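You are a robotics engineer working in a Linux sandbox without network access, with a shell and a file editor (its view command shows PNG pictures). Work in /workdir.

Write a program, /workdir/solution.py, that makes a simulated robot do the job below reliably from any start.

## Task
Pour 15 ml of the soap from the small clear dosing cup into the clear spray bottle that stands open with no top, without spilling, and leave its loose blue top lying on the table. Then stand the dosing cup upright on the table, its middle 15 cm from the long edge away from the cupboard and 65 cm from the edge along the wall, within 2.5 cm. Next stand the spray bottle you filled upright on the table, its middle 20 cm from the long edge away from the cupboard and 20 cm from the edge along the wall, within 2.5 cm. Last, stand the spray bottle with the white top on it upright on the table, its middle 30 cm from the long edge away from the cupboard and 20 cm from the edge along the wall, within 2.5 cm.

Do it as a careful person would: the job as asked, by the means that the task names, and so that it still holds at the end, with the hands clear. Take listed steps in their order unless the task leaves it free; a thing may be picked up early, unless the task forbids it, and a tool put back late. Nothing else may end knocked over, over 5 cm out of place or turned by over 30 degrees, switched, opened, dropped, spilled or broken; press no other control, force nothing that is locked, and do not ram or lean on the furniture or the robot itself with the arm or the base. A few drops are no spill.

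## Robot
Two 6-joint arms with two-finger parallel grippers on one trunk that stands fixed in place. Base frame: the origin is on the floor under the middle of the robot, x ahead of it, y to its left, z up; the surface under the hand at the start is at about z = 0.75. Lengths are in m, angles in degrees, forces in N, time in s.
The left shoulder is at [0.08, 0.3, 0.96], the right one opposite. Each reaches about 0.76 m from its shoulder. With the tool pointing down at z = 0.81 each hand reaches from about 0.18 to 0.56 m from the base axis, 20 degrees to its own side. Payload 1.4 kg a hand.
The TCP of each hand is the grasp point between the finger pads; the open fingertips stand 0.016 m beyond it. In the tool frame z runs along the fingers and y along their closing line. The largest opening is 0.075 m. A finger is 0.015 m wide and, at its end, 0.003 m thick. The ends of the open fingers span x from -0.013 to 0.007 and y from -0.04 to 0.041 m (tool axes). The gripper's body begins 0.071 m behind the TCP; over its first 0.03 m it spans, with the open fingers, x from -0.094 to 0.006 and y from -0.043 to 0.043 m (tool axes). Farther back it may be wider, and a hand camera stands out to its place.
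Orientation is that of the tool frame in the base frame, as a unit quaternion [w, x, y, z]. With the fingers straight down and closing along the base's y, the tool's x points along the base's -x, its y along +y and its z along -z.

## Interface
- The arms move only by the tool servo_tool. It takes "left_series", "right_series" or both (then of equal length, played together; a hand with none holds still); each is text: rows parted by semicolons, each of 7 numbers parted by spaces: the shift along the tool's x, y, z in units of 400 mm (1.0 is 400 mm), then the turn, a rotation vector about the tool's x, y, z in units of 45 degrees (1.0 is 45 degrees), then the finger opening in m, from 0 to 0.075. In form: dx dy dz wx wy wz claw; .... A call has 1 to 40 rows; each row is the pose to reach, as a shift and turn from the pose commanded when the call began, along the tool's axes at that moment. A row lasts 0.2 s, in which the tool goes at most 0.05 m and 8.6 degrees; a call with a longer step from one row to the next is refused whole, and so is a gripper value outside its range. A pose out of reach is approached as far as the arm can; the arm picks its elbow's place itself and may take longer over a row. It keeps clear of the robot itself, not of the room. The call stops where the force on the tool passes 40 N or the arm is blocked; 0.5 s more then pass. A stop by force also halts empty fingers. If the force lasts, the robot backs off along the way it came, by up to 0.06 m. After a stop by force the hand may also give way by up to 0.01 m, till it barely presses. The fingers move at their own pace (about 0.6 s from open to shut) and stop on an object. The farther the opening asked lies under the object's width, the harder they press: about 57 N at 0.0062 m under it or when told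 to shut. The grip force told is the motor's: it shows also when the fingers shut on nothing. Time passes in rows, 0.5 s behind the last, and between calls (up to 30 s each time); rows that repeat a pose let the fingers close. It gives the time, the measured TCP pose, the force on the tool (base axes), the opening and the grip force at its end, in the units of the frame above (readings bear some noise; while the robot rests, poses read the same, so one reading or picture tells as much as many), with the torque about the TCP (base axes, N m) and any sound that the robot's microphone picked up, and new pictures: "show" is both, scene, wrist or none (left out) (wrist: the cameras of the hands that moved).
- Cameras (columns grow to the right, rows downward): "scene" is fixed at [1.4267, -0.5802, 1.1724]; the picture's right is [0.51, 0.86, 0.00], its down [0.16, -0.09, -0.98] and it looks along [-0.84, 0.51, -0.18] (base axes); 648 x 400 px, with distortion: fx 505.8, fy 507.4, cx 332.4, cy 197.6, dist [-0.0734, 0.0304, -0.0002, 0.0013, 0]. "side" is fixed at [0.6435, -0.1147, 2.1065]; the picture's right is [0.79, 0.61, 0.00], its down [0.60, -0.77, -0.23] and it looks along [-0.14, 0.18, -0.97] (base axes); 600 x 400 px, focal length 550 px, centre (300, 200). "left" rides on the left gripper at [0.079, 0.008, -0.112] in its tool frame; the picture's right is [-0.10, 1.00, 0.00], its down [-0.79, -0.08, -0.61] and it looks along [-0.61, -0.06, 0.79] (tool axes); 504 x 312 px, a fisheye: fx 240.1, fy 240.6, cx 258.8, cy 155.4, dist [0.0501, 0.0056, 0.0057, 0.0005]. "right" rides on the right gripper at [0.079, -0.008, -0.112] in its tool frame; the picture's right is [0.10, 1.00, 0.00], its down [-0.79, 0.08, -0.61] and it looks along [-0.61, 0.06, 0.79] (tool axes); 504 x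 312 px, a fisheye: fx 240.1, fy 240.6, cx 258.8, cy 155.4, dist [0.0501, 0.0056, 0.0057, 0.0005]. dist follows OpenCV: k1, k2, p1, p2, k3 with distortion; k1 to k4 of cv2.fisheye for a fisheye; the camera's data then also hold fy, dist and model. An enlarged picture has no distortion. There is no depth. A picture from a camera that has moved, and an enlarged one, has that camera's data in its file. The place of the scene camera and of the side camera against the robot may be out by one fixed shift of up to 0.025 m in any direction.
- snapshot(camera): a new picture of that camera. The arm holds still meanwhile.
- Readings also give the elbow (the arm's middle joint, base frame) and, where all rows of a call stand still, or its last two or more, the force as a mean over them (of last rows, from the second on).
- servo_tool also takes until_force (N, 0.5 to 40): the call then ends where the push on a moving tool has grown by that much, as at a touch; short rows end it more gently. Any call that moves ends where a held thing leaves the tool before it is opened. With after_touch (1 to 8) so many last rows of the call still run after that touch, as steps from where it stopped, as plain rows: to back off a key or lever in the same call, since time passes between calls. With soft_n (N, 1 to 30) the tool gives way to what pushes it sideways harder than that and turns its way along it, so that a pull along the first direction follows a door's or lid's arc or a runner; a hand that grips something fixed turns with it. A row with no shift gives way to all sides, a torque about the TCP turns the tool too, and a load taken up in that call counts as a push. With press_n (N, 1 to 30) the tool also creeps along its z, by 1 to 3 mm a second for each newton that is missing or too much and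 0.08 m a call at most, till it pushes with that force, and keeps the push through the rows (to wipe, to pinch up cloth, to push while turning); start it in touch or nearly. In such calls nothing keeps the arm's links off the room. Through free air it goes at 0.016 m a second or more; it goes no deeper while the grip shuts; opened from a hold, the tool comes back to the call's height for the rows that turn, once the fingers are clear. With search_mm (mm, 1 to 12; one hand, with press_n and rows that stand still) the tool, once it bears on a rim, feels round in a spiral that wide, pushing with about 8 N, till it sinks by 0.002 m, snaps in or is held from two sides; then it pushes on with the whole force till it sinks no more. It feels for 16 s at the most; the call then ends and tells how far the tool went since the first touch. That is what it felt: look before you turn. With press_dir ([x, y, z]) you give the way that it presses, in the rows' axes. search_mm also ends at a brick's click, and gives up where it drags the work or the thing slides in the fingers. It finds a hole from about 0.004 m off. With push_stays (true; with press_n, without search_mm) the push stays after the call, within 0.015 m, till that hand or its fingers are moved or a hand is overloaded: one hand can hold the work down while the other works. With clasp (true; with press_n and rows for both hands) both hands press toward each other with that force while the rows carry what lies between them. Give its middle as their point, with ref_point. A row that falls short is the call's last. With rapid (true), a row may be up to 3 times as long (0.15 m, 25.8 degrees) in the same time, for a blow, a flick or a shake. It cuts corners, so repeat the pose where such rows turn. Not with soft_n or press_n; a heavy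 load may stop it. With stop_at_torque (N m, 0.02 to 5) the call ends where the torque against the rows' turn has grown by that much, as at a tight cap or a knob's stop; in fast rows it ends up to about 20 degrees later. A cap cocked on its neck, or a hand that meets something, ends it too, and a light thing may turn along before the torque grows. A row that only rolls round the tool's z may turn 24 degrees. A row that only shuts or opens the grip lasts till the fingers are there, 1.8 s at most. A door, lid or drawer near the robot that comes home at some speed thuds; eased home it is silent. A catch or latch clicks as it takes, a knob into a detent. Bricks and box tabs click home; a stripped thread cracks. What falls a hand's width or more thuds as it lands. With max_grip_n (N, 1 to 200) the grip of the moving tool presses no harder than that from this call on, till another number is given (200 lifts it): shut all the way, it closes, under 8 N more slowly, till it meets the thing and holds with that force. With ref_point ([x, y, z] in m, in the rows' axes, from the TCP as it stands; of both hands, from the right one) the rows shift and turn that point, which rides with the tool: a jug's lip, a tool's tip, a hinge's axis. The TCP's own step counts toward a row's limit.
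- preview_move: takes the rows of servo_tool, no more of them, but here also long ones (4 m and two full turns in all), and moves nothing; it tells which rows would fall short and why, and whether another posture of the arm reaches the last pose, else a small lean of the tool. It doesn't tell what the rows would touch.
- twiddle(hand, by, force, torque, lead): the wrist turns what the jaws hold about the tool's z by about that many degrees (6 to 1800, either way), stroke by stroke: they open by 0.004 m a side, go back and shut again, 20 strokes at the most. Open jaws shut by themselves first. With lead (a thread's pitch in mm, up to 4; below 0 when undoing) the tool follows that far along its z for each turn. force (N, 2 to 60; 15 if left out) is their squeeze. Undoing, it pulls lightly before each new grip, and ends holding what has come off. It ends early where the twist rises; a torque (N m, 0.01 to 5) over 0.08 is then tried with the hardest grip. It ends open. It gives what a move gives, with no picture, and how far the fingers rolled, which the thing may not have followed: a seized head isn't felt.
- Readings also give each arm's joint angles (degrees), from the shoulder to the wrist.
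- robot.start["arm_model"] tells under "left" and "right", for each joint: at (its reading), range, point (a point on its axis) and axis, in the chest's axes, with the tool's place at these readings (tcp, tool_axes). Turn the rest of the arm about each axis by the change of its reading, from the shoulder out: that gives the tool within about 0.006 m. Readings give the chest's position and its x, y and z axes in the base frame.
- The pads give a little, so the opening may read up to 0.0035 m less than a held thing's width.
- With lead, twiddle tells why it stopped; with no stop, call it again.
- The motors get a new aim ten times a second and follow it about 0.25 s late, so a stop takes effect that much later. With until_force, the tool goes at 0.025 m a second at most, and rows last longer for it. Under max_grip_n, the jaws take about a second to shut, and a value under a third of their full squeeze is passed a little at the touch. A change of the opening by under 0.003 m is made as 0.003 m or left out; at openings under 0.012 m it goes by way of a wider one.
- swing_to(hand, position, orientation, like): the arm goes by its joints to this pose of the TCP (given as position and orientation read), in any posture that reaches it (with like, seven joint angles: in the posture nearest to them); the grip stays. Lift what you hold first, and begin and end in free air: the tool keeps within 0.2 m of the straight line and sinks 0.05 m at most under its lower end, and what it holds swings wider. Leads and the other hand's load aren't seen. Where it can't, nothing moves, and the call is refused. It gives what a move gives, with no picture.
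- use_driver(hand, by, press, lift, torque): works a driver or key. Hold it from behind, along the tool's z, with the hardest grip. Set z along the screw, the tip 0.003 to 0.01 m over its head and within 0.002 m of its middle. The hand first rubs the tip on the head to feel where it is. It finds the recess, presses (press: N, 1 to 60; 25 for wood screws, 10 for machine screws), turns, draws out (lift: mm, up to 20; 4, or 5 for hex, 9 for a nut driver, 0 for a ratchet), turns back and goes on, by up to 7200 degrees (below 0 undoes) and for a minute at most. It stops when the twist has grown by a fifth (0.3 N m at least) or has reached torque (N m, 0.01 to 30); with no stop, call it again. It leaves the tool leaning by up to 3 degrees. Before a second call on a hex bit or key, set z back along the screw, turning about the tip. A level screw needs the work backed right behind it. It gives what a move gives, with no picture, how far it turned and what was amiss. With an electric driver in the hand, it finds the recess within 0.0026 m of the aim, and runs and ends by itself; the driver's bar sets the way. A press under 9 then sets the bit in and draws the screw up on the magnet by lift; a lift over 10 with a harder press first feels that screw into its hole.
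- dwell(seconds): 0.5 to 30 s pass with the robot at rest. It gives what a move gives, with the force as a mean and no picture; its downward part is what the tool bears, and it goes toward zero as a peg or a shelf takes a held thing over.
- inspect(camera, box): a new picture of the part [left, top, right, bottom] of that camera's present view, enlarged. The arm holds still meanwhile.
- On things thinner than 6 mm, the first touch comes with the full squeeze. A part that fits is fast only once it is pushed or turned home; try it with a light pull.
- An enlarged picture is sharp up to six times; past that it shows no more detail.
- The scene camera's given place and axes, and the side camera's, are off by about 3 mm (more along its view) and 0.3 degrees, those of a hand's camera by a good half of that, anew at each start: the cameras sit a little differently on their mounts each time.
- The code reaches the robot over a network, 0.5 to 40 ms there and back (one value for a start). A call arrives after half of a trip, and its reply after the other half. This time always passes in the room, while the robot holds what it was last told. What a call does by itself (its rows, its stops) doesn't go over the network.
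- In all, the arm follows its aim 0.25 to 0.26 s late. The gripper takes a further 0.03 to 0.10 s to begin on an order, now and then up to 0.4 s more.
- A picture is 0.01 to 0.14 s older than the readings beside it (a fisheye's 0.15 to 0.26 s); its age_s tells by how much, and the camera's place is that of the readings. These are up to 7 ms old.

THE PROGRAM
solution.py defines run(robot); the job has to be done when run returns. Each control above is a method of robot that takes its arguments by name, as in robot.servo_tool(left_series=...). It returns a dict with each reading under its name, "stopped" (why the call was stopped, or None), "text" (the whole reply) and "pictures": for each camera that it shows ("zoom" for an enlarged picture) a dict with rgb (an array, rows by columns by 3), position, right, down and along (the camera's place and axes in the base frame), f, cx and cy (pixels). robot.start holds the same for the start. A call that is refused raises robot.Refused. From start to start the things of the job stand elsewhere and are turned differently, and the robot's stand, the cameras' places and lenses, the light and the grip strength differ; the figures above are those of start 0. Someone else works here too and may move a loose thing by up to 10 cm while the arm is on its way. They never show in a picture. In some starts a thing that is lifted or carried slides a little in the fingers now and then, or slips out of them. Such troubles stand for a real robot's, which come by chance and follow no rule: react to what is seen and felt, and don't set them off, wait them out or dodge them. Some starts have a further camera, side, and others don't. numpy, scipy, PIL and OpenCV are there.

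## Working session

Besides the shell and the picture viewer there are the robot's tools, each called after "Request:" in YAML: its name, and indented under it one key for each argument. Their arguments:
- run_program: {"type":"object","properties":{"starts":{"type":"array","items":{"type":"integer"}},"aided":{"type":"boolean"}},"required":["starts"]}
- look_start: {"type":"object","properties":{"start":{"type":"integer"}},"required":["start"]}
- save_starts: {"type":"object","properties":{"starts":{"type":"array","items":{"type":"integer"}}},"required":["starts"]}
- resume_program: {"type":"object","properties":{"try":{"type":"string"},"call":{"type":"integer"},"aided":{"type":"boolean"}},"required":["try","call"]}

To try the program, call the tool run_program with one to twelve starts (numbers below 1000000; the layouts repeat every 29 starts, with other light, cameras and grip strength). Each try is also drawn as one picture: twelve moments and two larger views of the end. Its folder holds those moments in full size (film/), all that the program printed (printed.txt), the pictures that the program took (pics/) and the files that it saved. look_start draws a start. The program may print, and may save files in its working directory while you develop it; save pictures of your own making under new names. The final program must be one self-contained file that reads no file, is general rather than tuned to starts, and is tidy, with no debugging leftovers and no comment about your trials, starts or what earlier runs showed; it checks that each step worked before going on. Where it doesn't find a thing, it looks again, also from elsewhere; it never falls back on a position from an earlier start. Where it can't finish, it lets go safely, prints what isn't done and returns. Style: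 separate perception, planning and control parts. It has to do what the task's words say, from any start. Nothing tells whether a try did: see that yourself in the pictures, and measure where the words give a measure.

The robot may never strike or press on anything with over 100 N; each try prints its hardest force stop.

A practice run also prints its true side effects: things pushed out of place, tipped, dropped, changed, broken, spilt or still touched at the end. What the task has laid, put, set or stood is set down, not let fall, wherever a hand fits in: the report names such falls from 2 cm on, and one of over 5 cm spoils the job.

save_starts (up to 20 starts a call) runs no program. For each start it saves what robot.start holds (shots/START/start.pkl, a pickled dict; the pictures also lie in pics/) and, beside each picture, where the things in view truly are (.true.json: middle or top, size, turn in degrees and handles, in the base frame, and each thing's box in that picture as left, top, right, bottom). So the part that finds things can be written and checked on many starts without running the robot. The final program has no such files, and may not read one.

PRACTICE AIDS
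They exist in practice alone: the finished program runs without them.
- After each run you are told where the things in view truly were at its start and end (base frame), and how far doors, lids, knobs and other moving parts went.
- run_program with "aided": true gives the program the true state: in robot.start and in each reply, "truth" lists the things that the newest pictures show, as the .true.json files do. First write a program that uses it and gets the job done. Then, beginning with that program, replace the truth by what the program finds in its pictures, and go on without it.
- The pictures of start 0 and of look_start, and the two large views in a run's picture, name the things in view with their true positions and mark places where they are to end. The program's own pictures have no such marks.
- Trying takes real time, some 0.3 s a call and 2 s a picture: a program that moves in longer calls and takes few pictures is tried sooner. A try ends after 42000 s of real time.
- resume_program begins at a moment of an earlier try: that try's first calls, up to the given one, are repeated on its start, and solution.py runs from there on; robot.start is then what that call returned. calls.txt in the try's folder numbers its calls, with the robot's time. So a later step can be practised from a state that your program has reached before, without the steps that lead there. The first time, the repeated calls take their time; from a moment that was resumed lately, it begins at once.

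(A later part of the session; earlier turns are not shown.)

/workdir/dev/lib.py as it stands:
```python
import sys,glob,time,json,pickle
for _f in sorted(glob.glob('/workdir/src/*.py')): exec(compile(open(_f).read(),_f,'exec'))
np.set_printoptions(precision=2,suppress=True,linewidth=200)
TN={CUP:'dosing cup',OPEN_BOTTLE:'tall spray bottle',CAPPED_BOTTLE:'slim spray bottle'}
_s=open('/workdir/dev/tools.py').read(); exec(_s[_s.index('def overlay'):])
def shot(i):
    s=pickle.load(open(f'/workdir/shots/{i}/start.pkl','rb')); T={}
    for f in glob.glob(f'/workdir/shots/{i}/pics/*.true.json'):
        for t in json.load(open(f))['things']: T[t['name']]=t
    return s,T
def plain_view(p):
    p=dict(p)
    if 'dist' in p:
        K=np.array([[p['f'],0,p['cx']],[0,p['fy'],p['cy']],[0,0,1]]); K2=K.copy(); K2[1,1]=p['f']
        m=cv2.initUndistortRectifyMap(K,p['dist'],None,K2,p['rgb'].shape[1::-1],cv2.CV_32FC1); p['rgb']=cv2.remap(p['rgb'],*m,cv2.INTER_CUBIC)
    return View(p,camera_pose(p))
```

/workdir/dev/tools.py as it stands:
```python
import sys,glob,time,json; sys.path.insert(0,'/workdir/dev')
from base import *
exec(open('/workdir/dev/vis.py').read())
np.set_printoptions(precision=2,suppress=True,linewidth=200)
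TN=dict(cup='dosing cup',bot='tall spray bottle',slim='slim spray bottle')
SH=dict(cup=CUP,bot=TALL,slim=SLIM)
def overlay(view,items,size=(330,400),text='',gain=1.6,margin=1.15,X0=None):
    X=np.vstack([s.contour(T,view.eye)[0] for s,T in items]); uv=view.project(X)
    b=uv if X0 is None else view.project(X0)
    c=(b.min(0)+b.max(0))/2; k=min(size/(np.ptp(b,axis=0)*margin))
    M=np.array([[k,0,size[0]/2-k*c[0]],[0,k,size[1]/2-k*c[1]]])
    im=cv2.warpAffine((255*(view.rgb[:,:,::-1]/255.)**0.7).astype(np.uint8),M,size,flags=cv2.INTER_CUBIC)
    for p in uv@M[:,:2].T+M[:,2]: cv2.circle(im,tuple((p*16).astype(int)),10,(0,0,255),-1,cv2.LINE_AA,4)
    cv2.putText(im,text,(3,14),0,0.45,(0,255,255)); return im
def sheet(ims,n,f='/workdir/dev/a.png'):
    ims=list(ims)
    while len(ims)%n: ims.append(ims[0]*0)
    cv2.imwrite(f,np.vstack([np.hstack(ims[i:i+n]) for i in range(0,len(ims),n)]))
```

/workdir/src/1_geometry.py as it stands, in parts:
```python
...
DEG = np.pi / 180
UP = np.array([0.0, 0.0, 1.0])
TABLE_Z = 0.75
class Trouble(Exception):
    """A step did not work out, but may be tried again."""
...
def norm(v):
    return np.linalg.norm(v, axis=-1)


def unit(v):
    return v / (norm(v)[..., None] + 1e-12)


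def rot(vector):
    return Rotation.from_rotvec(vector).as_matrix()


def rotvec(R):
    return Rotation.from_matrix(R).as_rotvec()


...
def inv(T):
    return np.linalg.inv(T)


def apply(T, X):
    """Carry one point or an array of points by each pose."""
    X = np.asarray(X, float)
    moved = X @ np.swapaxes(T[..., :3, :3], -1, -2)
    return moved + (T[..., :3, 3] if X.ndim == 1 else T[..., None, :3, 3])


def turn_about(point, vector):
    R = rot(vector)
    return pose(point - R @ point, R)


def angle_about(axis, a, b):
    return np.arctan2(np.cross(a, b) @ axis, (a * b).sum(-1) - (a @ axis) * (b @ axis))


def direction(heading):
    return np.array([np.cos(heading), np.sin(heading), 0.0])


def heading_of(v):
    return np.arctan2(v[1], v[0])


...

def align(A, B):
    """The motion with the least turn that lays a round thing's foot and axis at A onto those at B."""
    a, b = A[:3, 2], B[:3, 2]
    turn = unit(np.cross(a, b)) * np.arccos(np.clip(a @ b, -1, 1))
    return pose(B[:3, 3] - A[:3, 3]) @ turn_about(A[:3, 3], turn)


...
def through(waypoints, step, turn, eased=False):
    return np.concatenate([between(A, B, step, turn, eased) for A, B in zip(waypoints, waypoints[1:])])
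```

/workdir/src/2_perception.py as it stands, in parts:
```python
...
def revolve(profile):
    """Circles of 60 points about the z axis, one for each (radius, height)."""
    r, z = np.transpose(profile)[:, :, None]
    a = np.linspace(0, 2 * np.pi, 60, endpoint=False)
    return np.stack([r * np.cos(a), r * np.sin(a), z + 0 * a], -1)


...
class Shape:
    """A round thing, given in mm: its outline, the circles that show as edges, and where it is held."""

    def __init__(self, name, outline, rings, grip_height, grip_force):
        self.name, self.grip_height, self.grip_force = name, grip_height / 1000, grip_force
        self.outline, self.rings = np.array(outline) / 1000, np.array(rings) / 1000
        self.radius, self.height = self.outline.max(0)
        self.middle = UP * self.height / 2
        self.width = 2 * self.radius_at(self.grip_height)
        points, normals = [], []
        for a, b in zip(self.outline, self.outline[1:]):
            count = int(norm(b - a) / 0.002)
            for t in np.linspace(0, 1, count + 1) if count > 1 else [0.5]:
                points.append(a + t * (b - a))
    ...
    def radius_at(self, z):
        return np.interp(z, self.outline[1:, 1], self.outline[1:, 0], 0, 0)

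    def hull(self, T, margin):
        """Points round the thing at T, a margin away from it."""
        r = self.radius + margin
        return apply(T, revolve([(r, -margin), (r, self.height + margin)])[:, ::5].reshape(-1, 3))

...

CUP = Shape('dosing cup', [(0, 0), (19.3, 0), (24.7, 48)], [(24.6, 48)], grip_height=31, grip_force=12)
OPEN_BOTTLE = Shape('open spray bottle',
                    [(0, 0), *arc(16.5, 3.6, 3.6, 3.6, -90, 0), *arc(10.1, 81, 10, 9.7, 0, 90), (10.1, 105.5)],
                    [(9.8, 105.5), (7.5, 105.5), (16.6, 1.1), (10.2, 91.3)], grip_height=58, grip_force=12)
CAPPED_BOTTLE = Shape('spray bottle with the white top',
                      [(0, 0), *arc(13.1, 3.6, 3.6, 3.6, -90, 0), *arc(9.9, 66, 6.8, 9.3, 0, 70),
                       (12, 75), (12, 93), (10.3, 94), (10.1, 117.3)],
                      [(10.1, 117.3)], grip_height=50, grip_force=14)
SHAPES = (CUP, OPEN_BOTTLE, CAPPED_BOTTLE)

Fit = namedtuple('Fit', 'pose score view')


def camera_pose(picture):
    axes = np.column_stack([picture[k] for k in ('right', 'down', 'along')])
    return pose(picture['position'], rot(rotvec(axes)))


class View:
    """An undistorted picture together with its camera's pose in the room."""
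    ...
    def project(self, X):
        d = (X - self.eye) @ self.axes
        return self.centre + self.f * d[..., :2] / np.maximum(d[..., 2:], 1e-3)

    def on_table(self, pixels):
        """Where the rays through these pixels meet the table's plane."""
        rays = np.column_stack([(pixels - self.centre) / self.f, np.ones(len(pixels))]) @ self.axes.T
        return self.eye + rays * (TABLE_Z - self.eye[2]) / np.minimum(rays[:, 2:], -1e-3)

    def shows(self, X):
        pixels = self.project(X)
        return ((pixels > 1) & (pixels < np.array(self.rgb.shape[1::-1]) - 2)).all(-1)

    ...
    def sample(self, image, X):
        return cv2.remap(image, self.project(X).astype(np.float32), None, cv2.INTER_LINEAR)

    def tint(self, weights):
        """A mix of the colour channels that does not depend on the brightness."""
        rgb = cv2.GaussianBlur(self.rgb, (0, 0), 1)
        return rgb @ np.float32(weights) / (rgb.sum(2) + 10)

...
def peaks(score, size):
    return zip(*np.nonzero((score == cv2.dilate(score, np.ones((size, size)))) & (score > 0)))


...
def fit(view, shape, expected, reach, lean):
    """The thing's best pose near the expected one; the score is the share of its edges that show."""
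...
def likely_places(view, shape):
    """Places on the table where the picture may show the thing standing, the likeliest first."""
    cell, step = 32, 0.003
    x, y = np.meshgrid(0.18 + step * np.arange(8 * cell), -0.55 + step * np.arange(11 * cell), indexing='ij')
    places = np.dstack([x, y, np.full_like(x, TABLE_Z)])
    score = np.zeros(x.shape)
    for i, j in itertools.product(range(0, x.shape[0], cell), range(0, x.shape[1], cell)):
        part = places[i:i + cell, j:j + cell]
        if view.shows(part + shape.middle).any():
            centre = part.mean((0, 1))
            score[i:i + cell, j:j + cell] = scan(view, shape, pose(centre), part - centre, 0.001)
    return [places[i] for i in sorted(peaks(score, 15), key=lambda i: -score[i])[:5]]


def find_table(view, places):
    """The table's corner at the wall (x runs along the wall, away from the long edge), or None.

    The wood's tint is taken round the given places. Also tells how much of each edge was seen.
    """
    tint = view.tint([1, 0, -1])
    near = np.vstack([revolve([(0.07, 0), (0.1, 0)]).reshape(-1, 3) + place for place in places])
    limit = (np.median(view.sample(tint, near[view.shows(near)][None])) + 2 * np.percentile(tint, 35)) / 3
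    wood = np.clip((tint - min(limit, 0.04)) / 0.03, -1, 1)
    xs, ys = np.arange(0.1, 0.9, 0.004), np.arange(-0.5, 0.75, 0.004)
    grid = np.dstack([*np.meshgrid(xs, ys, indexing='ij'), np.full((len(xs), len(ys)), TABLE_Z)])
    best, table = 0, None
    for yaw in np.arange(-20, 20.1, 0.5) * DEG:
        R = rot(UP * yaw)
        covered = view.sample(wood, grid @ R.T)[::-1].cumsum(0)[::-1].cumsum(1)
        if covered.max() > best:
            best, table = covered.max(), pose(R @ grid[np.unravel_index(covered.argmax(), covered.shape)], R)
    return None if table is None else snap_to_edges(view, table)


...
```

```bash
cd /workdir
python3 - <<'E'
s=open('src/2_perception.py').read()
s=s[:s.index('def find_table')]
s=s.replace('''    """A round thing, given in mm: its outline, the circles that show as edges, and where it is held."""

    def __init__(self, name, outline, rings, grip_height, grip_force):
        self.name, self.grip_height, self.grip_force = name, grip_height / 1000, grip_force
''','''    """A round vessel, given in mm: its outline, the circles that show as edges, and where it is held."""

    def __init__(self, name, outline, rings, grip_height, wall=0.8, floor=1.1):
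        self.name = name
        self.grip_height, self.wall, self.floor = grip_height / 1000, wall / 1000, floor / 1000
''')
s=s.replace('''    def hull(self''','''    def bore_at(self, z):
        return self.radius_at(np.maximum(z, self.floor)) - self.wall

    def volume_at(self, level):
        z = np.linspace(self.floor, max(level, self.floor), 200)
        return 1e6 * np.pi * np.mean(self.bore_at(z) ** 2) * np.ptp(z)

    def hull(self''')
s=s.replace("grip_height=31, grip_force=12)","grip_height=31, wall=0.55, floor=0.8)").replace("grip_height=58, grip_force=12)","grip_height=58)").replace("grip_height=50, grip_force=14)","grip_height=52)")
s+='''def fuse(fits, point, expected, spread):
    """One pose from several views, truest at the given point of the thing.

    A view tells well where the point lies across its line of sight, and poorly how far away it is.
    Views that contradict the clearer ones are left out.
    """
    place, doubt, axes = apply(expected, point), np.eye(3) * np.square(spread), []
    for found in sorted(fits, key=lambda f: -f.score):
        seen = apply(found.pose, point)
        ray, surprise = seen - found.view.eye, seen - place
        total = doubt + 0.0007 ** 2 * np.eye(3) + 0.012 ** 2 * np.outer(ray, ray)
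        if surprise @ np.linalg.solve(total + 0.002 ** 2 * np.eye(3), surprise) < 16:
            gain = doubt @ inv(total)
            place, doubt = place + gain @ surprise, doubt - gain @ doubt
            axes.append(rotvec(align(expected, found.pose)[:3, :3]))
    if not axes:
        return None
    return pose(place - apply(expected, point)) @ turn_about(apply(expected, point), np.mean(axes, 0)) @ expected


def soap_amount(found, shape):
    """The soap in a standing vessel, read off the far shore of its surface, and how clearly it shows."""
    levels, band = np.arange(-0.002, 0.046, 0.0001), 10
    angles = heading_of(-apply(inv(found.pose), found.view.eye)) + np.linspace(-55, 55, 45) * DEG
    r = shape.bore_at(levels)[:, None]
    shores = np.dstack([r * np.cos(angles), r * np.sin(angles), levels[:, None] + 0 * angles])
    green = np.median(found.view.sample(found.view.tint([-1, 2, -1]), apply(found.pose, shores)), 1)
    drop = np.convolve(green, np.repeat([-1, 1], band) / band, 'valid')
    return shape.volume_at(levels[drop.argmax() + band]), drop.max()


def wood_border(view, grid):
    """For each point of a grid on the table: the length of wood border that faces -x, and +y, there."""
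    wood = view.tint([1, 0, -1])
    pixels, borders = view.project(grid), []
    for axis, sign in ((0, 1), (1, -1)):
        tangent, inward = unit(np.gradient(pixels, axis=1 - axis)), sign * np.gradient(pixels, axis=axis)
        inward = 2 * unit(inward - tangent * (inward * tangent).sum(-1, keepdims=True))
        inside, outside = (cv2.remap(wood, np.float32(pixels + d), None, cv2.INTER_LINEAR, borderValue=np.nan)
                           for d in (inward, -inward))
        borders.append(np.nan_to_num(np.tanh((inside - outside) / 0.08)) * norm(grid[0, 1] - grid[0, 0]))
    return np.array(borders)


def find_table(views):
    """The pose of the table's near corner at the wall, with x along the wall, or None."""
    grid = table_grid(np.arange(0.12, 0.9, 0.003), np.arange(-0.4, 0.75, 0.003))

    def best_corner(yaw):
        R = rot(UP * yaw)
        long_edge, wall_edge = np.mean([wood_border(view, grid @ R.T) for view in views], 0)
        long_edge, wall_edge = long_edge.cumsum(1), wall_edge[::-1].cumsum(0)[::-1]
        i = np.unravel_index((long_edge + wall_edge).argmax(), long_edge.shape)
        return long_edge[i] + wall_edge[i], yaw, min(long_edge[i], wall_edge[i]), pose(R @ grid[i], R)

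    yaw = 0
    for steps in (np.arange(-20, 21) * DEG, np.arange(-3, 4) * DEG / 4):
        _, yaw, seen, table = max(map(best_corner, yaw + steps))
    return table if seen > 0.05 else None


def find_clutter(views, table, poses):
    """Points in whatever else is on the table: it stands out from the wood in all views that show it."""
    grid = table_grid(np.arange(0.03, 0.62, 0.01), np.arange(-1.0, -0.02, 0.01)).reshape(-1, 1, 3)
    columns = apply(table, grid + UP * (np.arange(0.01, 0.12, 0.01)[:, None] - TABLE_Z))
    seen = np.array([view.shows(columns) for view in views])
    filled = seen.any(0)
    for view, shown in zip(views, seen):
        green = cv2.GaussianBlur(view.rgb[..., 1], (0, 0), 1)
        wood = np.median(view.sample(green, columns)[shown[:, 0], 0])
        odd = np.uint8((green > 1.8 * wood) & (view.tint([1, 0, -1]) < 0.06))
        for shape, T in poses.items():
            cv2.fillConvexPoly(odd, cv2.convexHull(np.int32(view.project(shape.hull(T, 0.005)))), 0)
        filled &= (view.sample(cv2.dilate(odd, np.ones((3, 3))), columns) > 0) | ~shown
    return columns[np.logical_and.accumulate(filled, 1)]


class Camera:
    """Takes enlarged pictures of given parts of the room. It is fixed, or rides on a hand."""

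    def __init__(self, robot, name, carrier=lambda: np.eye(4)):
        self.robot, self.name, self.carrier = robot, name, carrier
        self.lens = robot.start['pictures'][name]
        self.size = np.array(self.lens['rgb'].shape[1::-1])
        self.mount = inv(carrier()) @ camera_pose(self.lens)

    @property
    def pose(self):
        return self.carrier() @ self.mount

    def pixels(self, X):
        d = apply(inv(self.pose), X)
        angle = np.arctan2(norm(d[:, :2]), d[:, 2])
        t = angle if self.lens.get('model') == 'fisheye' else np.tan(np.minimum(angle, 1))
        k1, k2 = self.lens.get('dist', (0, 0))[:2]
        radius = self.lens['f'] * t * (1 + k1 * t ** 2 + k2 * t ** 4)
        return unit(d[:, :2]) * radius[:, None] + [self.lens['cx'], self.lens['cy']]

    def enlarge(self, low, high):
        box = [int(v) for v in (*np.maximum(low, 0), *np.minimum(high, self.size))]
        return View(self.robot.inspect(camera=self.name, box=box)['pictures']['zoom'], self.pose)

    def look(self, X):
        """A view that holds these points, or None if their middle lies outside the picture."""
        pixels = self.pixels(X)
        middle = (pixels.min(0) + pixels.max(0)) / 2
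        half = np.maximum(np.ptp(pixels, axis=0), self.size.min() / 6) / 2
        return self.enlarge(middle - half, middle + half) if ((middle > 0) & (middle < self.size)).all() else None

    def overview(self, zoom):
        """One large view of the table, put together from enlarged parts."""
        size, f = self.size * zoom, self.lens['f'] * zoom
        centre = np.array([self.lens['cx'], self.lens['cy']]) * zoom
        canvas = np.zeros((size[1], size[0], 3), np.float32)
        tiles = self.pixels(SEARCH_AREA[::8, ::8].reshape(-1, 3)) * zoom // self.size
        for tile in np.unique(tiles[((tiles >= 0) & (tiles < zoom)).all(1)], axis=0):
            part = self.enlarge(tile * self.size / zoom - 5, (tile + 1) * self.size / zoom + 5)
            M = np.column_stack([np.eye(2) * f / part.f, centre - part.centre * f / part.f])
            cv2.warpAffine(part.rgb, M, size.tolist(), canvas, borderMode=cv2.BORDER_TRANSPARENT)
        return View(dict(rgb=canvas, f=f, cx=centre[0], cy=centre[1]), self.pose)

    def measure(self, shape, expected, reach, lean):
        """The thing's fit in a new picture, or None if it is not seen near the expected pose."""
        view = self.look(shape.hull(expected, reach + 0.005))
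        found = view and fit(view, shape, expected, reach, lean)
        return found if found and found.score > SEEN else None

    def search(self, shape, overview, lean):
        """The thing's fit wherever it stands, or None; its likeliest places get a closer look."""
        guesses = [fit(overview, shape, pose(place), 0.003, lean) for place in likely_places(overview, shape)]
        for guess in sorted(guesses, key=lambda f: -f.score)[:3]:
            found = self.measure(shape, guess.pose, 0.008, lean)
            if found and found.score > RECOGNISED:
                return found
        return None


'''
s=s.replace('''    cell, step = 32, 0.003
    x, y = np.meshgrid(0.18 + step * np.arange(8 * cell), -0.55 + step * np.arange(11 * cell), indexing='ij')
    places = np.dstack([x, y, np.full_like(x, TABLE_Z)])
    score = np.zeros(x.shape)
    for i, j in itertools.product(range(0, x.shape[0], cell), range(0, x.shape[1], cell)):
        part = places[i:i + cell, j:j + cell]
''','''    cell, score = 32, np.zeros(SEARCH_AREA.shape[:2])
    for i, j in itertools.product(*(range(0, n, cell) for n in score.shape)):
        part = SEARCH_AREA[i:i + cell, j:j + cell]
''').replace("return [places[i] for i in sorted(peaks(score, 15), key=lambda i: -score[i])[:5]]","return [SEARCH_AREA[i] for i in sorted(peaks(score, 15), key=lambda i: -score[i])[:8]]")
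s=s.replace('''Fit = namedtuple('Fit', 'pose score view')
''','''SEARCH_AREA = table_grid(0.18 + 0.003 * np.arange(256), -0.55 + 0.003 * np.arange(352))
SEEN, RECOGNISED = 0.55, 0.65  # share of its edges that a thing shows where it is expected, and elsewhere
UPRIGHT = 0.3 * DEG  # how far a standing thing seems to lean in a fixed camera

Fit = namedtuple('Fit', 'pose score view')
''')
s=s.replace('''    def on_table(self, pixels):
        """Where the rays through these pixels meet the table's plane."""
        rays = np.column_stack([(pixels - self.centre) / self.f, np.ones(len(pixels))]) @ self.axes.T
        return self.eye + rays * (TABLE_Z - self.eye[2]) / np.minimum(rays[:, 2:], -1e-3)

''','')
open('src/2_perception.py','w').write(s)
g=open('src/1_geometry.py').read()
g=g.replace('def align(A, B)','''def table_grid(xs, ys):
    return np.stack(np.broadcast_arrays(xs[:, None], ys, TABLE_Z), -1)


def align(A, B)''')
open('src/1_geometry.py','w').write(g.rstrip('\n')+'\n\n\n')
E
cat > src/3_room.py <<'E'
class Room:
    """What is known of the table and of the things that stand on it."""

    def __init__(self, robot):
        self.cameras = [Camera(robot, name) for name in ('scene', 'side') if name in robot.start['pictures']]
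        self.poses, self.table, self.clutter = {}, None, np.empty((0, 3))

    def survey(self):
        """Find the things and the table afresh, and shift the cameras so that they agree on them."""
        self.poses, views = {}, []
        for camera in self.cameras:
            view = camera.overview(3)
            fits = {shape: camera.search(shape, view, UPRIGHT) for shape in SHAPES}
            feet = {shape: found.pose[:3, 3] for shape, found in fits.items() if found}
            errors = [self.poses[shape][:3, 3] - foot for shape, foot in feet.items() if shape in self.poses]
            shift = np.median(errors or [UP * (TABLE_Z - foot[2]) for foot in feet.values()] or [0 * UP], 0)
            camera.mount, view.eye = pose(shift) @ camera.mount, view.eye + shift
            for shape, foot in feet.items():
                self.poses.setdefault(shape, standing(foot + shift, view.eye))
            views.append(view)
        self.table = find_table(views)

    def measure(self, shape, expected, reach, lean):
        """The pose of a thing as the fixed cameras see it, or None."""
        fits = [camera.measure(shape, expected, reach, lean) for camera in self.cameras]
        return fuse([found for found in fits if found], 0 * UP, expected, reach)

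    def follow(self, shape):
        """Where a standing thing is now, or None if no fixed camera shows it."""
        for camera in self.cameras:
            found = camera.measure(shape, self.poses[shape], 0.015, UPRIGHT)
            if found and found.score > RECOGNISED:
                return standing(found.pose[:3, 3], found.view.eye)
        for camera in self.cameras:
            view = camera.look(apply(self.poses[shape], revolve([(0.15, 0), (0.15, shape.height)]).reshape(-1, 3)))
            found = view and camera.search(shape, view, UPRIGHT)
            if found:
                return standing(found.pose[:3, 3], found.view.eye)
        return None

    def update(self):
        """Look at everything again. Tells how far each thing that is in sight has moved."""
        moved = {}
        for shape, before in self.poses.items():
            now = self.follow(shape)
            if now is not None:
                self.poses[shape], moved[shape] = now, norm(now[:3, 3] - before[:3, 3])
        self.clutter = find_clutter([camera.overview(1) for camera in self.cameras], self.table, self.poses)
        return moved

    def place(self, from_long_edge, from_wall):
        return apply(self.table, [from_long_edge, -from_wall, 0])


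E
python3 - <<'E'
s=open('/workdir/src/2_perception.py').read()
s=s.replace('def fuse(','''def standing(foot, eye):
    """The upright pose on the table that lies on the line of sight to a thing's foot."""
    return pose(eye + (foot - eye) * (TABLE_Z - eye[2]) / (foot[2] - eye[2]))


def fuse(''')
open('/workdir/src/2_perception.py','w').write(s)
E
cat > src/4_planning.py <<'E'
# ---------------------------------------------------------------------------------------------------
# Planning
# ---------------------------------------------------------------------------------------------------

MAX_OPENING = 0.075
WRIST = np.array([-0.044, 0.0, -0.166])  # in the tool frame
LIP = np.array([CUP.radius, 0.0, CUP.height])  # in the frame of a cup that pours along its x
CURL = 0.004  # soap curls back under the lip by so much
CARRY_HEIGHT = 0.028

Plan = namedtuple('Plan', 'cost choice')
NO_PLAN = Plan(np.inf, None)


def cheapest(plans):
    return min([NO_PLAN, *plans], key=lambda plan: plan.cost)


def chosen(plan, purpose):
    if plan.cost == np.inf:
        raise Trouble(f'there is no clear way to {purpose}')
    return plan.choice


def penalty(margin, comfort):
    """Nothing for a comfortable margin, 1 for none, and infinite beyond."""
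    return np.where(margin >= 0, np.maximum(1 - margin / comfort, 0) ** 2, np.inf)


class ArmModel:
    """Kinematics of an arm: a swing about the vertical, three parallel joints and a wrist of two."""

    def __init__(self, start, side):
        model = start['arm_model'][side]
        chest = pose(start['chest position'], np.transpose(start['chest axes']))
        turning = norm(np.array(model['axis'])) > 0
        self.rest = np.array(model['at'])[turning] * DEG
        self.low, self.high = np.array(model['range'])[turning].T * DEG
        self.points = apply(chest, np.array(model['point'])[turning])
        self.axes = unit(np.array(model['axis'])[turning] @ chest[:3, :3].T)
        self.rest_tool = chest @ pose(model['tcp'], rot(rotvec(np.transpose(model['tool_axes']))))
        self.wrist = self.points[5] + self.axes[5] * ((self.points[4] - self.points[5]) @ self.axes[5])

    def turn(self, joint, angle):
        return turn_about(self.points[joint], np.multiply.outer(angle, self.axes[joint]))

    def tool(self, q):
        T = self.rest_tool
        for joint in reversed(range(6)):
            T = self.turn(joint, q[..., joint] - self.rest[joint]) @ T
        return T

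    def joints(self, T):
        """Joint angles for tool poses, with the elbow up; not a number where out of reach."""
        P, A, n = self.points, self.axes, self.axes[1]
        M = T @ inv(self.rest_tool)
        swing = angle_about(A[0], self.wrist - P[0], apply(M, self.wrist) - P[0])
        M = self.turn(0, -swing) @ M
        pointing = M[..., :3, :3] @ A[5]
        yaw = np.sign(n @ np.cross(A[4], A[5])) * (np.arcsin(np.clip(pointing @ n, -1, 1)) - np.arcsin(A[5] @ n))
        yawed = self.turn(4, yaw)[..., :3, :3]
        pitch = angle_about(n, yawed @ A[5], pointing)
        pitched = self.turn(3, pitch)[..., :3, :3]
        roll = angle_about(A[5], A[4], inv(pitched @ yawed) @ M[..., :3, :3] @ A[4])
        span = apply(M, self.wrist) - pitched @ (self.wrist - P[3]) - P[1]
        upper, fore = P[2] - P[1], P[3] - P[2]
        bend = (norm(span) ** 2 - upper @ upper - fore @ fore) / (2 * norm(upper) * norm(fore))
        elbow = np.arccos(np.clip(bend, -1, 1)) - angle_about(n, upper, fore)
        shoulder = angle_about(n, upper + self.turn(2, elbow)[..., :3, :3] @ fore, span)
        q = self.rest + np.stack([swing, shoulder, elbow, pitch - shoulder - elbow, yaw, roll], -1)
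        return np.where(np.abs(bend)[..., None] <= 1, q, np.nan)

    def strain(self, q):
        """The cost of a way through these joint angles for coming near their limits."""
        margins = np.minimum(q - self.low, self.high - q).min(-2) - np.array([5, 5, 24, 5, 8, 10]) * DEG
        return penalty(margins, np.array([10, 10, 25, 15, 40, 12]) * DEG).sum(-1)


def hand_spheres(opening):
    """Spheres (x, y, z, radius) in the tool frame that cover fingers, body, camera and wrist."""
    fingers = [(x, side * (opening / 2 + y), z, r) for side in (-1, 1) for x, y, z, r in (
        (0, 0.001, 0.01, 0.006), (0.001, 0.003, -0.003, 0.007), (0, 0.007, -0.018, 0.009),
        (0, 0.012, -0.035, 0.01), (0, 0.018, -0.052, 0.011), (0, 0.022, -0.07, 0.012),
        (-0.016, 0.001, -0.006, 0.006), (-0.028, 0.001, -0.021, 0.006), (-0.044, 0.002, -0.036, 0.007),
        (-0.064, 0.002, -0.05, 0.008), (-0.084, 0.002, -0.061, 0.009))]
    body = [(x, y, -0.086, 0.017) for x in (-0.079, -0.056, -0.032, -0.009) for y in (-0.034, -0.012, 0.012, 0.034)]
    camera = [(0.077, 0, -0.118, 0.022), (0.04, 0, -0.125, 0.012), (0.01, 0, -0.13, 0.012)]
    return np.array(fingers + body + camera + [(-0.044, 0, -0.12, 0.035), (*WRIST, 0.055)])


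def thing_spheres(shape, T):
    z = np.linspace(0.012, shape.height - 0.006, 9)
    return np.column_stack([apply(T, UP * z[:, None]), shape.radius_at(z)])


def opening_for(shape):
    return min(2 * shape.radius + 0.026, MAX_OPENING)


def hand_axes(heading, pitch):
    """The tool's axes with level jaws, pointing along the heading and down by the pitch."""
    return rot(UP * heading) @ rot([0, np.pi / 2 + pitch, 0])


def hold_for(shape, pitch):
    """The thing's pose in the tool frame when it is taken from the side."""
    return inv(pose(UP * shape.grip_height, hand_axes(0, pitch)))


def approach(hand):
    """The way to a grasp: over the table with the thing in the hand camera's view, before it, and at it."""
    heading = heading_of(hand[:3, 2])
    over = np.r_[hand[:2, 3], TABLE_Z + 0.17] - 0.09 * direction(heading)
    return [pose(over, hand_axes(heading, 55 * DEG)), hand @ pose([0, 0, -0.065]), hand]


def lookout(model, heading):
    """A pose close to the arm's base and above the things, from which the hand's camera looks out."""
    return pose(np.r_[model.points[0, :2], TABLE_Z + 0.19] + 0.27 * direction(heading), hand_axes(heading, 55 * DEG))


class Pour(namedtuple('Pour', 'bottle heading spin')):
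    """A way to pour: toward the heading, with the hand turned by spin about the cup's axis."""

    def cup(self, tilt, gap):
        """The cup's pose at a tilt, with its wall the gap above the bottle's rim."""
        slope = np.pi / 2 - tilt - np.arctan2(CUP.radius - CUP.radius_at(0), CUP.height)
        overhang = OPEN_BOTTLE.radius_at(OPEN_BOTTLE.height) + CURL
        height = OPEN_BOTTLE.height + gap + np.clip(overhang * np.tan(slope), 0, CUP.height)
        lip = apply(self.bottle, UP * height) + CURL * direction(self.heading)
        return pose(lip, rot(UP * self.heading) @ rot([0, tilt, 0])) @ pose(-LIP, rot(UP * self.spin))

    def sweep(self, tilts, gaps):
        """The cup's poses from one tilt and gap to another."""
        count = int(np.ptp(tilts) / (6 * DEG)) + 2
        return np.array([self.cup(*stage) for stage in zip(np.linspace(*tilts, count), np.linspace(*gaps, count))])

    @property
    def lip(self):
        return rot(UP * -self.spin) @ LIP


def brimming_tilt(amount):
    """The tilt at which this amount of soap stands level with the cup's lip."""
    step = 0.0004
    x, z = np.meshgrid(np.arange(-CUP.radius, CUP.radius, step), np.arange(CUP.floor + step / 2, CUP.height, step))
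    cells = 2e6 * step ** 2 * np.sqrt(np.maximum(CUP.bore_at(z) ** 2 - x ** 2, 0)).ravel()
    tilts = np.arctan2(CUP.height - z, CUP.bore_at(CUP.height) - x).ravel()
    order = np.argsort(-tilts)
    return np.interp(max(amount, 0.1), cells[order].cumsum(), tilts[order])


class Planner:
    """Weighs the moves of one arm among the things that stand at the given poses."""

    def __init__(self, arm, room, poses):
        self.arm, self.table, self.clutter = arm, room.table, room.clutter
        self.things = {shape: thing_spheres(shape, T) for shape, T in poses.items()}

    def crowding(self, way, spheres, comfort, target=None):
        """The cost of taking the spheres along the way for coming near things, clutter and the wall."""
        centres, radii = apply(way, spheres[:, :3]).reshape(-1, 3), np.tile(spheres[:, 3], len(way))
        cost = penalty(np.min(-apply(inv(self.table), centres)[:, 1] - radii), 0.05)
        for shape, others in self.things.items():
            gap = np.min(cdist(centres, others[:, :3]) - others[:, 3] - radii[:, None])
            cost += penalty(gap - 0.003, 0.005 if shape is target else comfort)
        gap = np.min(cdist(centres, self.clutter) - radii[:, None], initial=1)
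        return cost + min(penalty(gap, 0.02), 3)

    def stand(self, shape, place, hold):
        """How the thing should be turned at a place for the hand to get to it and away from it."""
        stands = pose(place, rot(UP * np.arange(0, 360, 8)[:, None] * DEG))
        hands = stands @ inv(hold)
        in_reach = self.arm.model.strain(self.arm.joints(hands)[:, None]) < np.inf
        spheres, plans = hand_spheres(opening_for(shape)), []
        self.things.pop(shape, None)
        room_cost = self.crowding(pose([place]), thing_spheres(shape, np.eye(4)), 0.02)
        self.things[shape] = thing_spheres(shape, pose(place))
        for stand, hand in zip(stands[in_reach], hands[in_reach]):
            over, near, _ = approach(hand)
            way = through([over, over, near, hand], 0.02, np.pi)
            height = np.min(apply(hand, spheres[:, :3])[:, 2] - spheres[:, 3]) - TABLE_Z
            slant = 1 - direction(heading_of(hand[:3, 2])) @ direction(heading_of(place - self.arm.model.points[0]))
            cost = self.arm.model.strain(self.arm.joints(way)) + self.crowding(way, spheres, 0.025, shape)
            plans.append(Plan(cost + room_cost + penalty(height, 0.015) + 0.2 * slant, stand))
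        return cheapest(plans)

    def route(self, goal):
        """Waypoints to the goal, as direct and as low as the things allow."""
        start, spheres = self.arm.pose, hand_spheres(self.arm.width)
        if self.arm.load:
            spheres = np.vstack([spheres, thing_spheres(self.arm.load, self.arm.hold)])
        turn = rotvec(goal[:3, :3] @ start[:3, :3].T)
        middle = pose((start[:3, 3] + goal[:3, 3]) / 2, rot(turn / 2) @ start[:3, :3])
        aside = direction(heading_of(goal[:3, 3] - start[:3, 3]) + np.pi / 2)
        plans = []
        for lift, detour in itertools.product(np.arange(0, 0.19, 0.03), np.arange(-0.15, 0.16, 0.05)):
            level = min(start[2, 3], goal[2, 3]) + lift
            way = [pose(UP * max(level - T[2, 3], 0)) @ T for T in (start, pose(aside * detour) @ middle, goal)]
            poses = through([start, *way, goal], 0.012, 5 * DEG)
            far = np.minimum(norm(poses[:, :2, 3] - start[:2, 3]), norm(poses[:, :2, 3] - goal[:2, 3])) > 0.03
            cost = min(self.crowding(poses, spheres, 0.015), 10) + 4 * lift + abs(detour)
            cost += 2 * self.crowding(poses[far], spheres, 0.04) if far.any() else 0
            joints = self.arm.joints(poses)
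            if np.isfinite(joints).all():
                plans.append(Plan(cost + min(self.arm.model.strain(joints), 5), way + [goal]))
        return cheapest(plans)

    def pour(self, bottle, hold, first, last):
        """The best way to pour into the bottle, with soap running between the first and last tilt."""
        spheres, plans = hand_spheres(CUP.width), []
        outward = heading_of(bottle[:3, 3] - self.arm.model.points[0])
        inward = -np.sign(self.arm.model.points[0, 1])
        for across, spin in itertools.product(range(55, 116, 10), (35, 45, 55)):
            pour = Pour(bottle, outward + inward * across * DEG, -inward * spin * DEG)
            running = pour.sweep((first - 5 * DEG, last + 5 * DEG), (0.006, 0.006)) @ inv(hold)
            way = np.concatenate([pour.sweep((0, first), (0.02, 0.02)) @ inv(hold), running])
            joints = self.arm.joints(way)
            cost = self.arm.model.strain(joints) + self.crowding(way, spheres, 0.02, OPEN_BOTTLE)
            # The wrist's play tips over where its yaw passes the middle, which must not happen over the bottle.
            yaw = np.abs(joints[-len(running):, 4] - np.pi / 2).min()
            cost += penalty(yaw, 12 * DEG) + ((across - 85) / 100) ** 2 + ((spin - 45) / 50) ** 2
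            plans.append(Plan(cost, pour))
        return cheapest(plans)


E
cat > dev/t_plan.py <<'E'
from lib import *
class A:
    def __init__(s,st,side): s.model=ArmModel(st,side); s.side=side; s.joints=s.model.joints
class R: pass
print([ (a,round(brimming_tilt(a)/DEG,1)) for a in (40,30,23.2,15,8.2,3,0)])
for i in range(29):
    s,T=shot(i); t0=time.time(); r=R(); r.table=pose(np.array(T['table top']['top'])+[-0.47,0.625,0]); r.clutter=np.empty((0,3))
    P={sh:pose([*T[TN[sh]]['centre'][:2],.75]) for sh in SHAPES}; L,Rr=A(s,'left'),A(s,'right')
    G={CUP:apply(r.table,[.15,-.65,0]),OPEN_BOTTLE:apply(r.table,[.2,-.2,0]),CAPPED_BOTTLE:apply(r.table,[.3,-.2,0])}
    line='%2d'%i
    p=Planner(Rr,r,{k:v for k,v in P.items() if k is not CUP}).pour(P[OPEN_BOTTLE],hold_for(CUP,40*DEG),brimming_tilt(23.2),brimming_tilt(8.2))
    d=P[OPEN_BOTTLE][:3,3]-Rr.model.points[0]
    line+=' r %.2f pour %.2f'%(norm(d[:2]),p.cost)+(' %3.0f %3.0f'%((p.choice.heading-heading_of(d))/DEG,p.choice.spin/DEG) if p.choice else ' '*8)
    for sh,a in ((CUP,Rr),(OPEN_BOTTLE,L),(CAPPED_BOTTLE,L)):
        o=[]
        for pitch in (40,35,45,30,50,25):
            h=hold_for(sh,pitch*DEG); t=Planner(a,r,P).stand(sh,P[sh][:3,3],h); u=Planner(a,r,P).stand(sh,G[sh],h)
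            o.append((t.cost+u.cost+((pitch-40)/30)**2,pitch,t,u))
        c,pitch,t,u=min(o,key=lambda x:x[0]); P[sh]=pose(G[sh])
        hd=lambda p: heading_of(p.choice[:3,0])/DEG if p.choice is not None else 999
        line+=' | p%d %.2f %3.0f > %.2f %3.0f'%(pitch,t.cost,hd(t),u.cost,hd(u))
    print(line)
print(time.time()-t0)
E
cd dev && python3 t_plan.py
```

```text
[(40, np.float64(36.3)), (30, np.float64(46.0)), (23.2, np.float64(51.8)), (15, np.float64(59.4)), (8.2, np.float64(67.2)), (3, np.float64(75.1)), (0, np.float64(82.7))]
 0 r 0.61 pour 1.00  85 -45 | p45 0.00  16 > 0.06 -24 | p40 0.03   8 > 0.06  40 | p50 0.00 -16 > 0.14 -24
 1 r 0.52 pour 0.07  75 -35 | p45 0.00  24 > 0.08  64 | p45 0.07  16 > 0.04  32 | p50 0.00 -24 > 0.13 -24
 2 r 0.62 pour inf         | p40 0.05  64 > 0.04  56 | p40 0.00 -24 > 0.02 -24 | p50 0.00 -16 > 0.14  24
 3 r 0.51 pour 0.06  75 -35 | p45 0.00   8 > 0.14 -48 | p45 0.00 -32 > 0.09  40 | p50 0.00 -24 > 0.13 -24
 4 r 0.52 pour 0.07  75 -35 | p40 0.00  16 > 0.04  56 | p45 0.00 -40 > 0.00   8 | p50 0.00 -16 > 0.14  24
 5 r 0.62 pour inf         | p45 0.00  16 > 0.08  64 | p40 0.74  24 > 0.06  32 | p50 0.00 -24 > 0.13 -24
 6 r 0.59 pour 0.56  85 -45 | p40 0.04  24 > 0.10  72 | p40 0.00 -32 > 0.06  40 | p50 0.00 -16 > 0.14  24
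 7 r 0.57 pour 0.33  85 -35 | p45 0.00   8 > 0.08  64 | p45 0.05  16 > 0.04  32 | p50 0.00 -24 > 0.13 -24
 8 r 0.50 pour 0.06  75 -35 | p40 0.00  24 > 0.04  56 | p45 0.02  -8 > 0.00   8 | p50 0.00 -16 > 0.14  24
 9 r 0.57 pour 0.35  85 -35 | p40 0.12  40 > 0.13 -40 | p40 0.00 -32 > 0.06  32 | p50 0.00 -24 > 0.13 -24
10 r 0.58 pour 0.55  85 -35 | p45 0.10  72 > 0.08  64 | p40 0.01 -16 > 0.06  32 | p50 0.00 -24 > 0.13 -24
11 r 0.54 pour 0.07  75 -35 | p45 0.00  24 > 0.06 -24 | p45 0.02  -8 > 0.05  40 | p50 0.00 -16 > 0.14  24
12 r 0.50 pour 0.06  75 -35 | p45 0.04  56 > 0.08  64 | p40 0.00 -40 > 0.06  32 | p50 0.00 -24 > 0.13 -24
13 r 0.48 pour 0.06  75 -35 | p40 0.00   8 > 0.05  56 | p40 0.00 -40 > 0.02 -32 | p50 0.00 -16 > 0.13 -24
14 r 0.57 pour 0.35  85 -35 | p45 0.00  16 > 0.08  64 | p40 0.00 -32 > 0.06  32 | p50 0.00 -24 > 0.13 -24
15 r 0.38 pour 0.05  75 -35 | p45 0.18  88 > 0.08  64 | p40 0.00 -48 > 0.06  32 | p50 0.00 -24 > 0.13 -24
16 r 0.47 pour 0.06  75 -35 | p40 0.00  16 > 0.05  56 | p40 0.00 -40 > 0.02 -32 | p50 0.00 -16 > 0.13 -24
17 r 0.61 pour 1.07  85 -45 | p45 0.00  16 > 0.08  64 | p40 0.01 -16 > 0.06  32 | p50 0.00 -24 > 0.13 -24
18 r 0.59 pour 0.57  85 -45 | p45 0.00   8 > 0.08  64 | p45 0.01  -8 > 0.04  32 | p50 0.00 -24 > 0.13 -24
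19 r 0.47 pour 0.06  75 -35 | p40 0.02  48 > 0.05  56 | p40 0.00 -40 > 0.02 -32 | p50 0.00 -16 > 0.13 -24
20 r 0.48 pour 0.06  75 -35 | p40 0.03  16 > 0.02  40 | p40 0.02 -16 > 0.00  -8 | p50 0.00 -16 > 0.13 -24
21 r 0.60 pour 0.73  85 -45 | p45 0.09  88 > 0.14 -48 | p45 0.54  32 > 0.09  40 | p50 0.00 -24 > 0.13 -24
22 r 0.65 pour inf         | p40 0.00   8 > 0.05  56 | p40 0.01 -24 > 0.02 -32 | p50 0.00 -16 > 0.13 -24
23 r 0.59 pour 0.56  85 -45 | p45 0.00   8 > 0.06 -24 | p40 0.00 -24 > 0.06  40 | p50 0.00 -16 > 0.14  24
24 r 0.46 pour 0.06  75 -35 | p40 0.00  16 > 0.02  40 | p40 0.02 -64 > 0.00  -8 | p50 0.00 -16 > 0.13 -24
25 r 0.49 pour 0.06  75 -35 | p45 0.02  -8 > 0.08  64 | p45 0.02 -64 > 0.04  32 | p50 0.00 -24 > 0.13 -24
26 r 0.61 pour 0.86  85 -45 | p40 0.00   8 > 0.05  56 | p40 0.00 -32 > 0.02 -32 | p50 0.00 -16 > 0.13 -24
27 r 0.56 pour 0.32  85 -35 | p45 0.00  24 > 0.08  64 | p40 0.00 -32 > 0.06  32 | p50 0.00 -24 > 0.13 -24
28 r 0.46 pour 0.06  75 -35 | p45 0.05  40 > 0.14 -48 | p45 0.00 -40 > 0.09  40 | p50 0.00 -24 > 0.13 -24
0.5648958683013916
```

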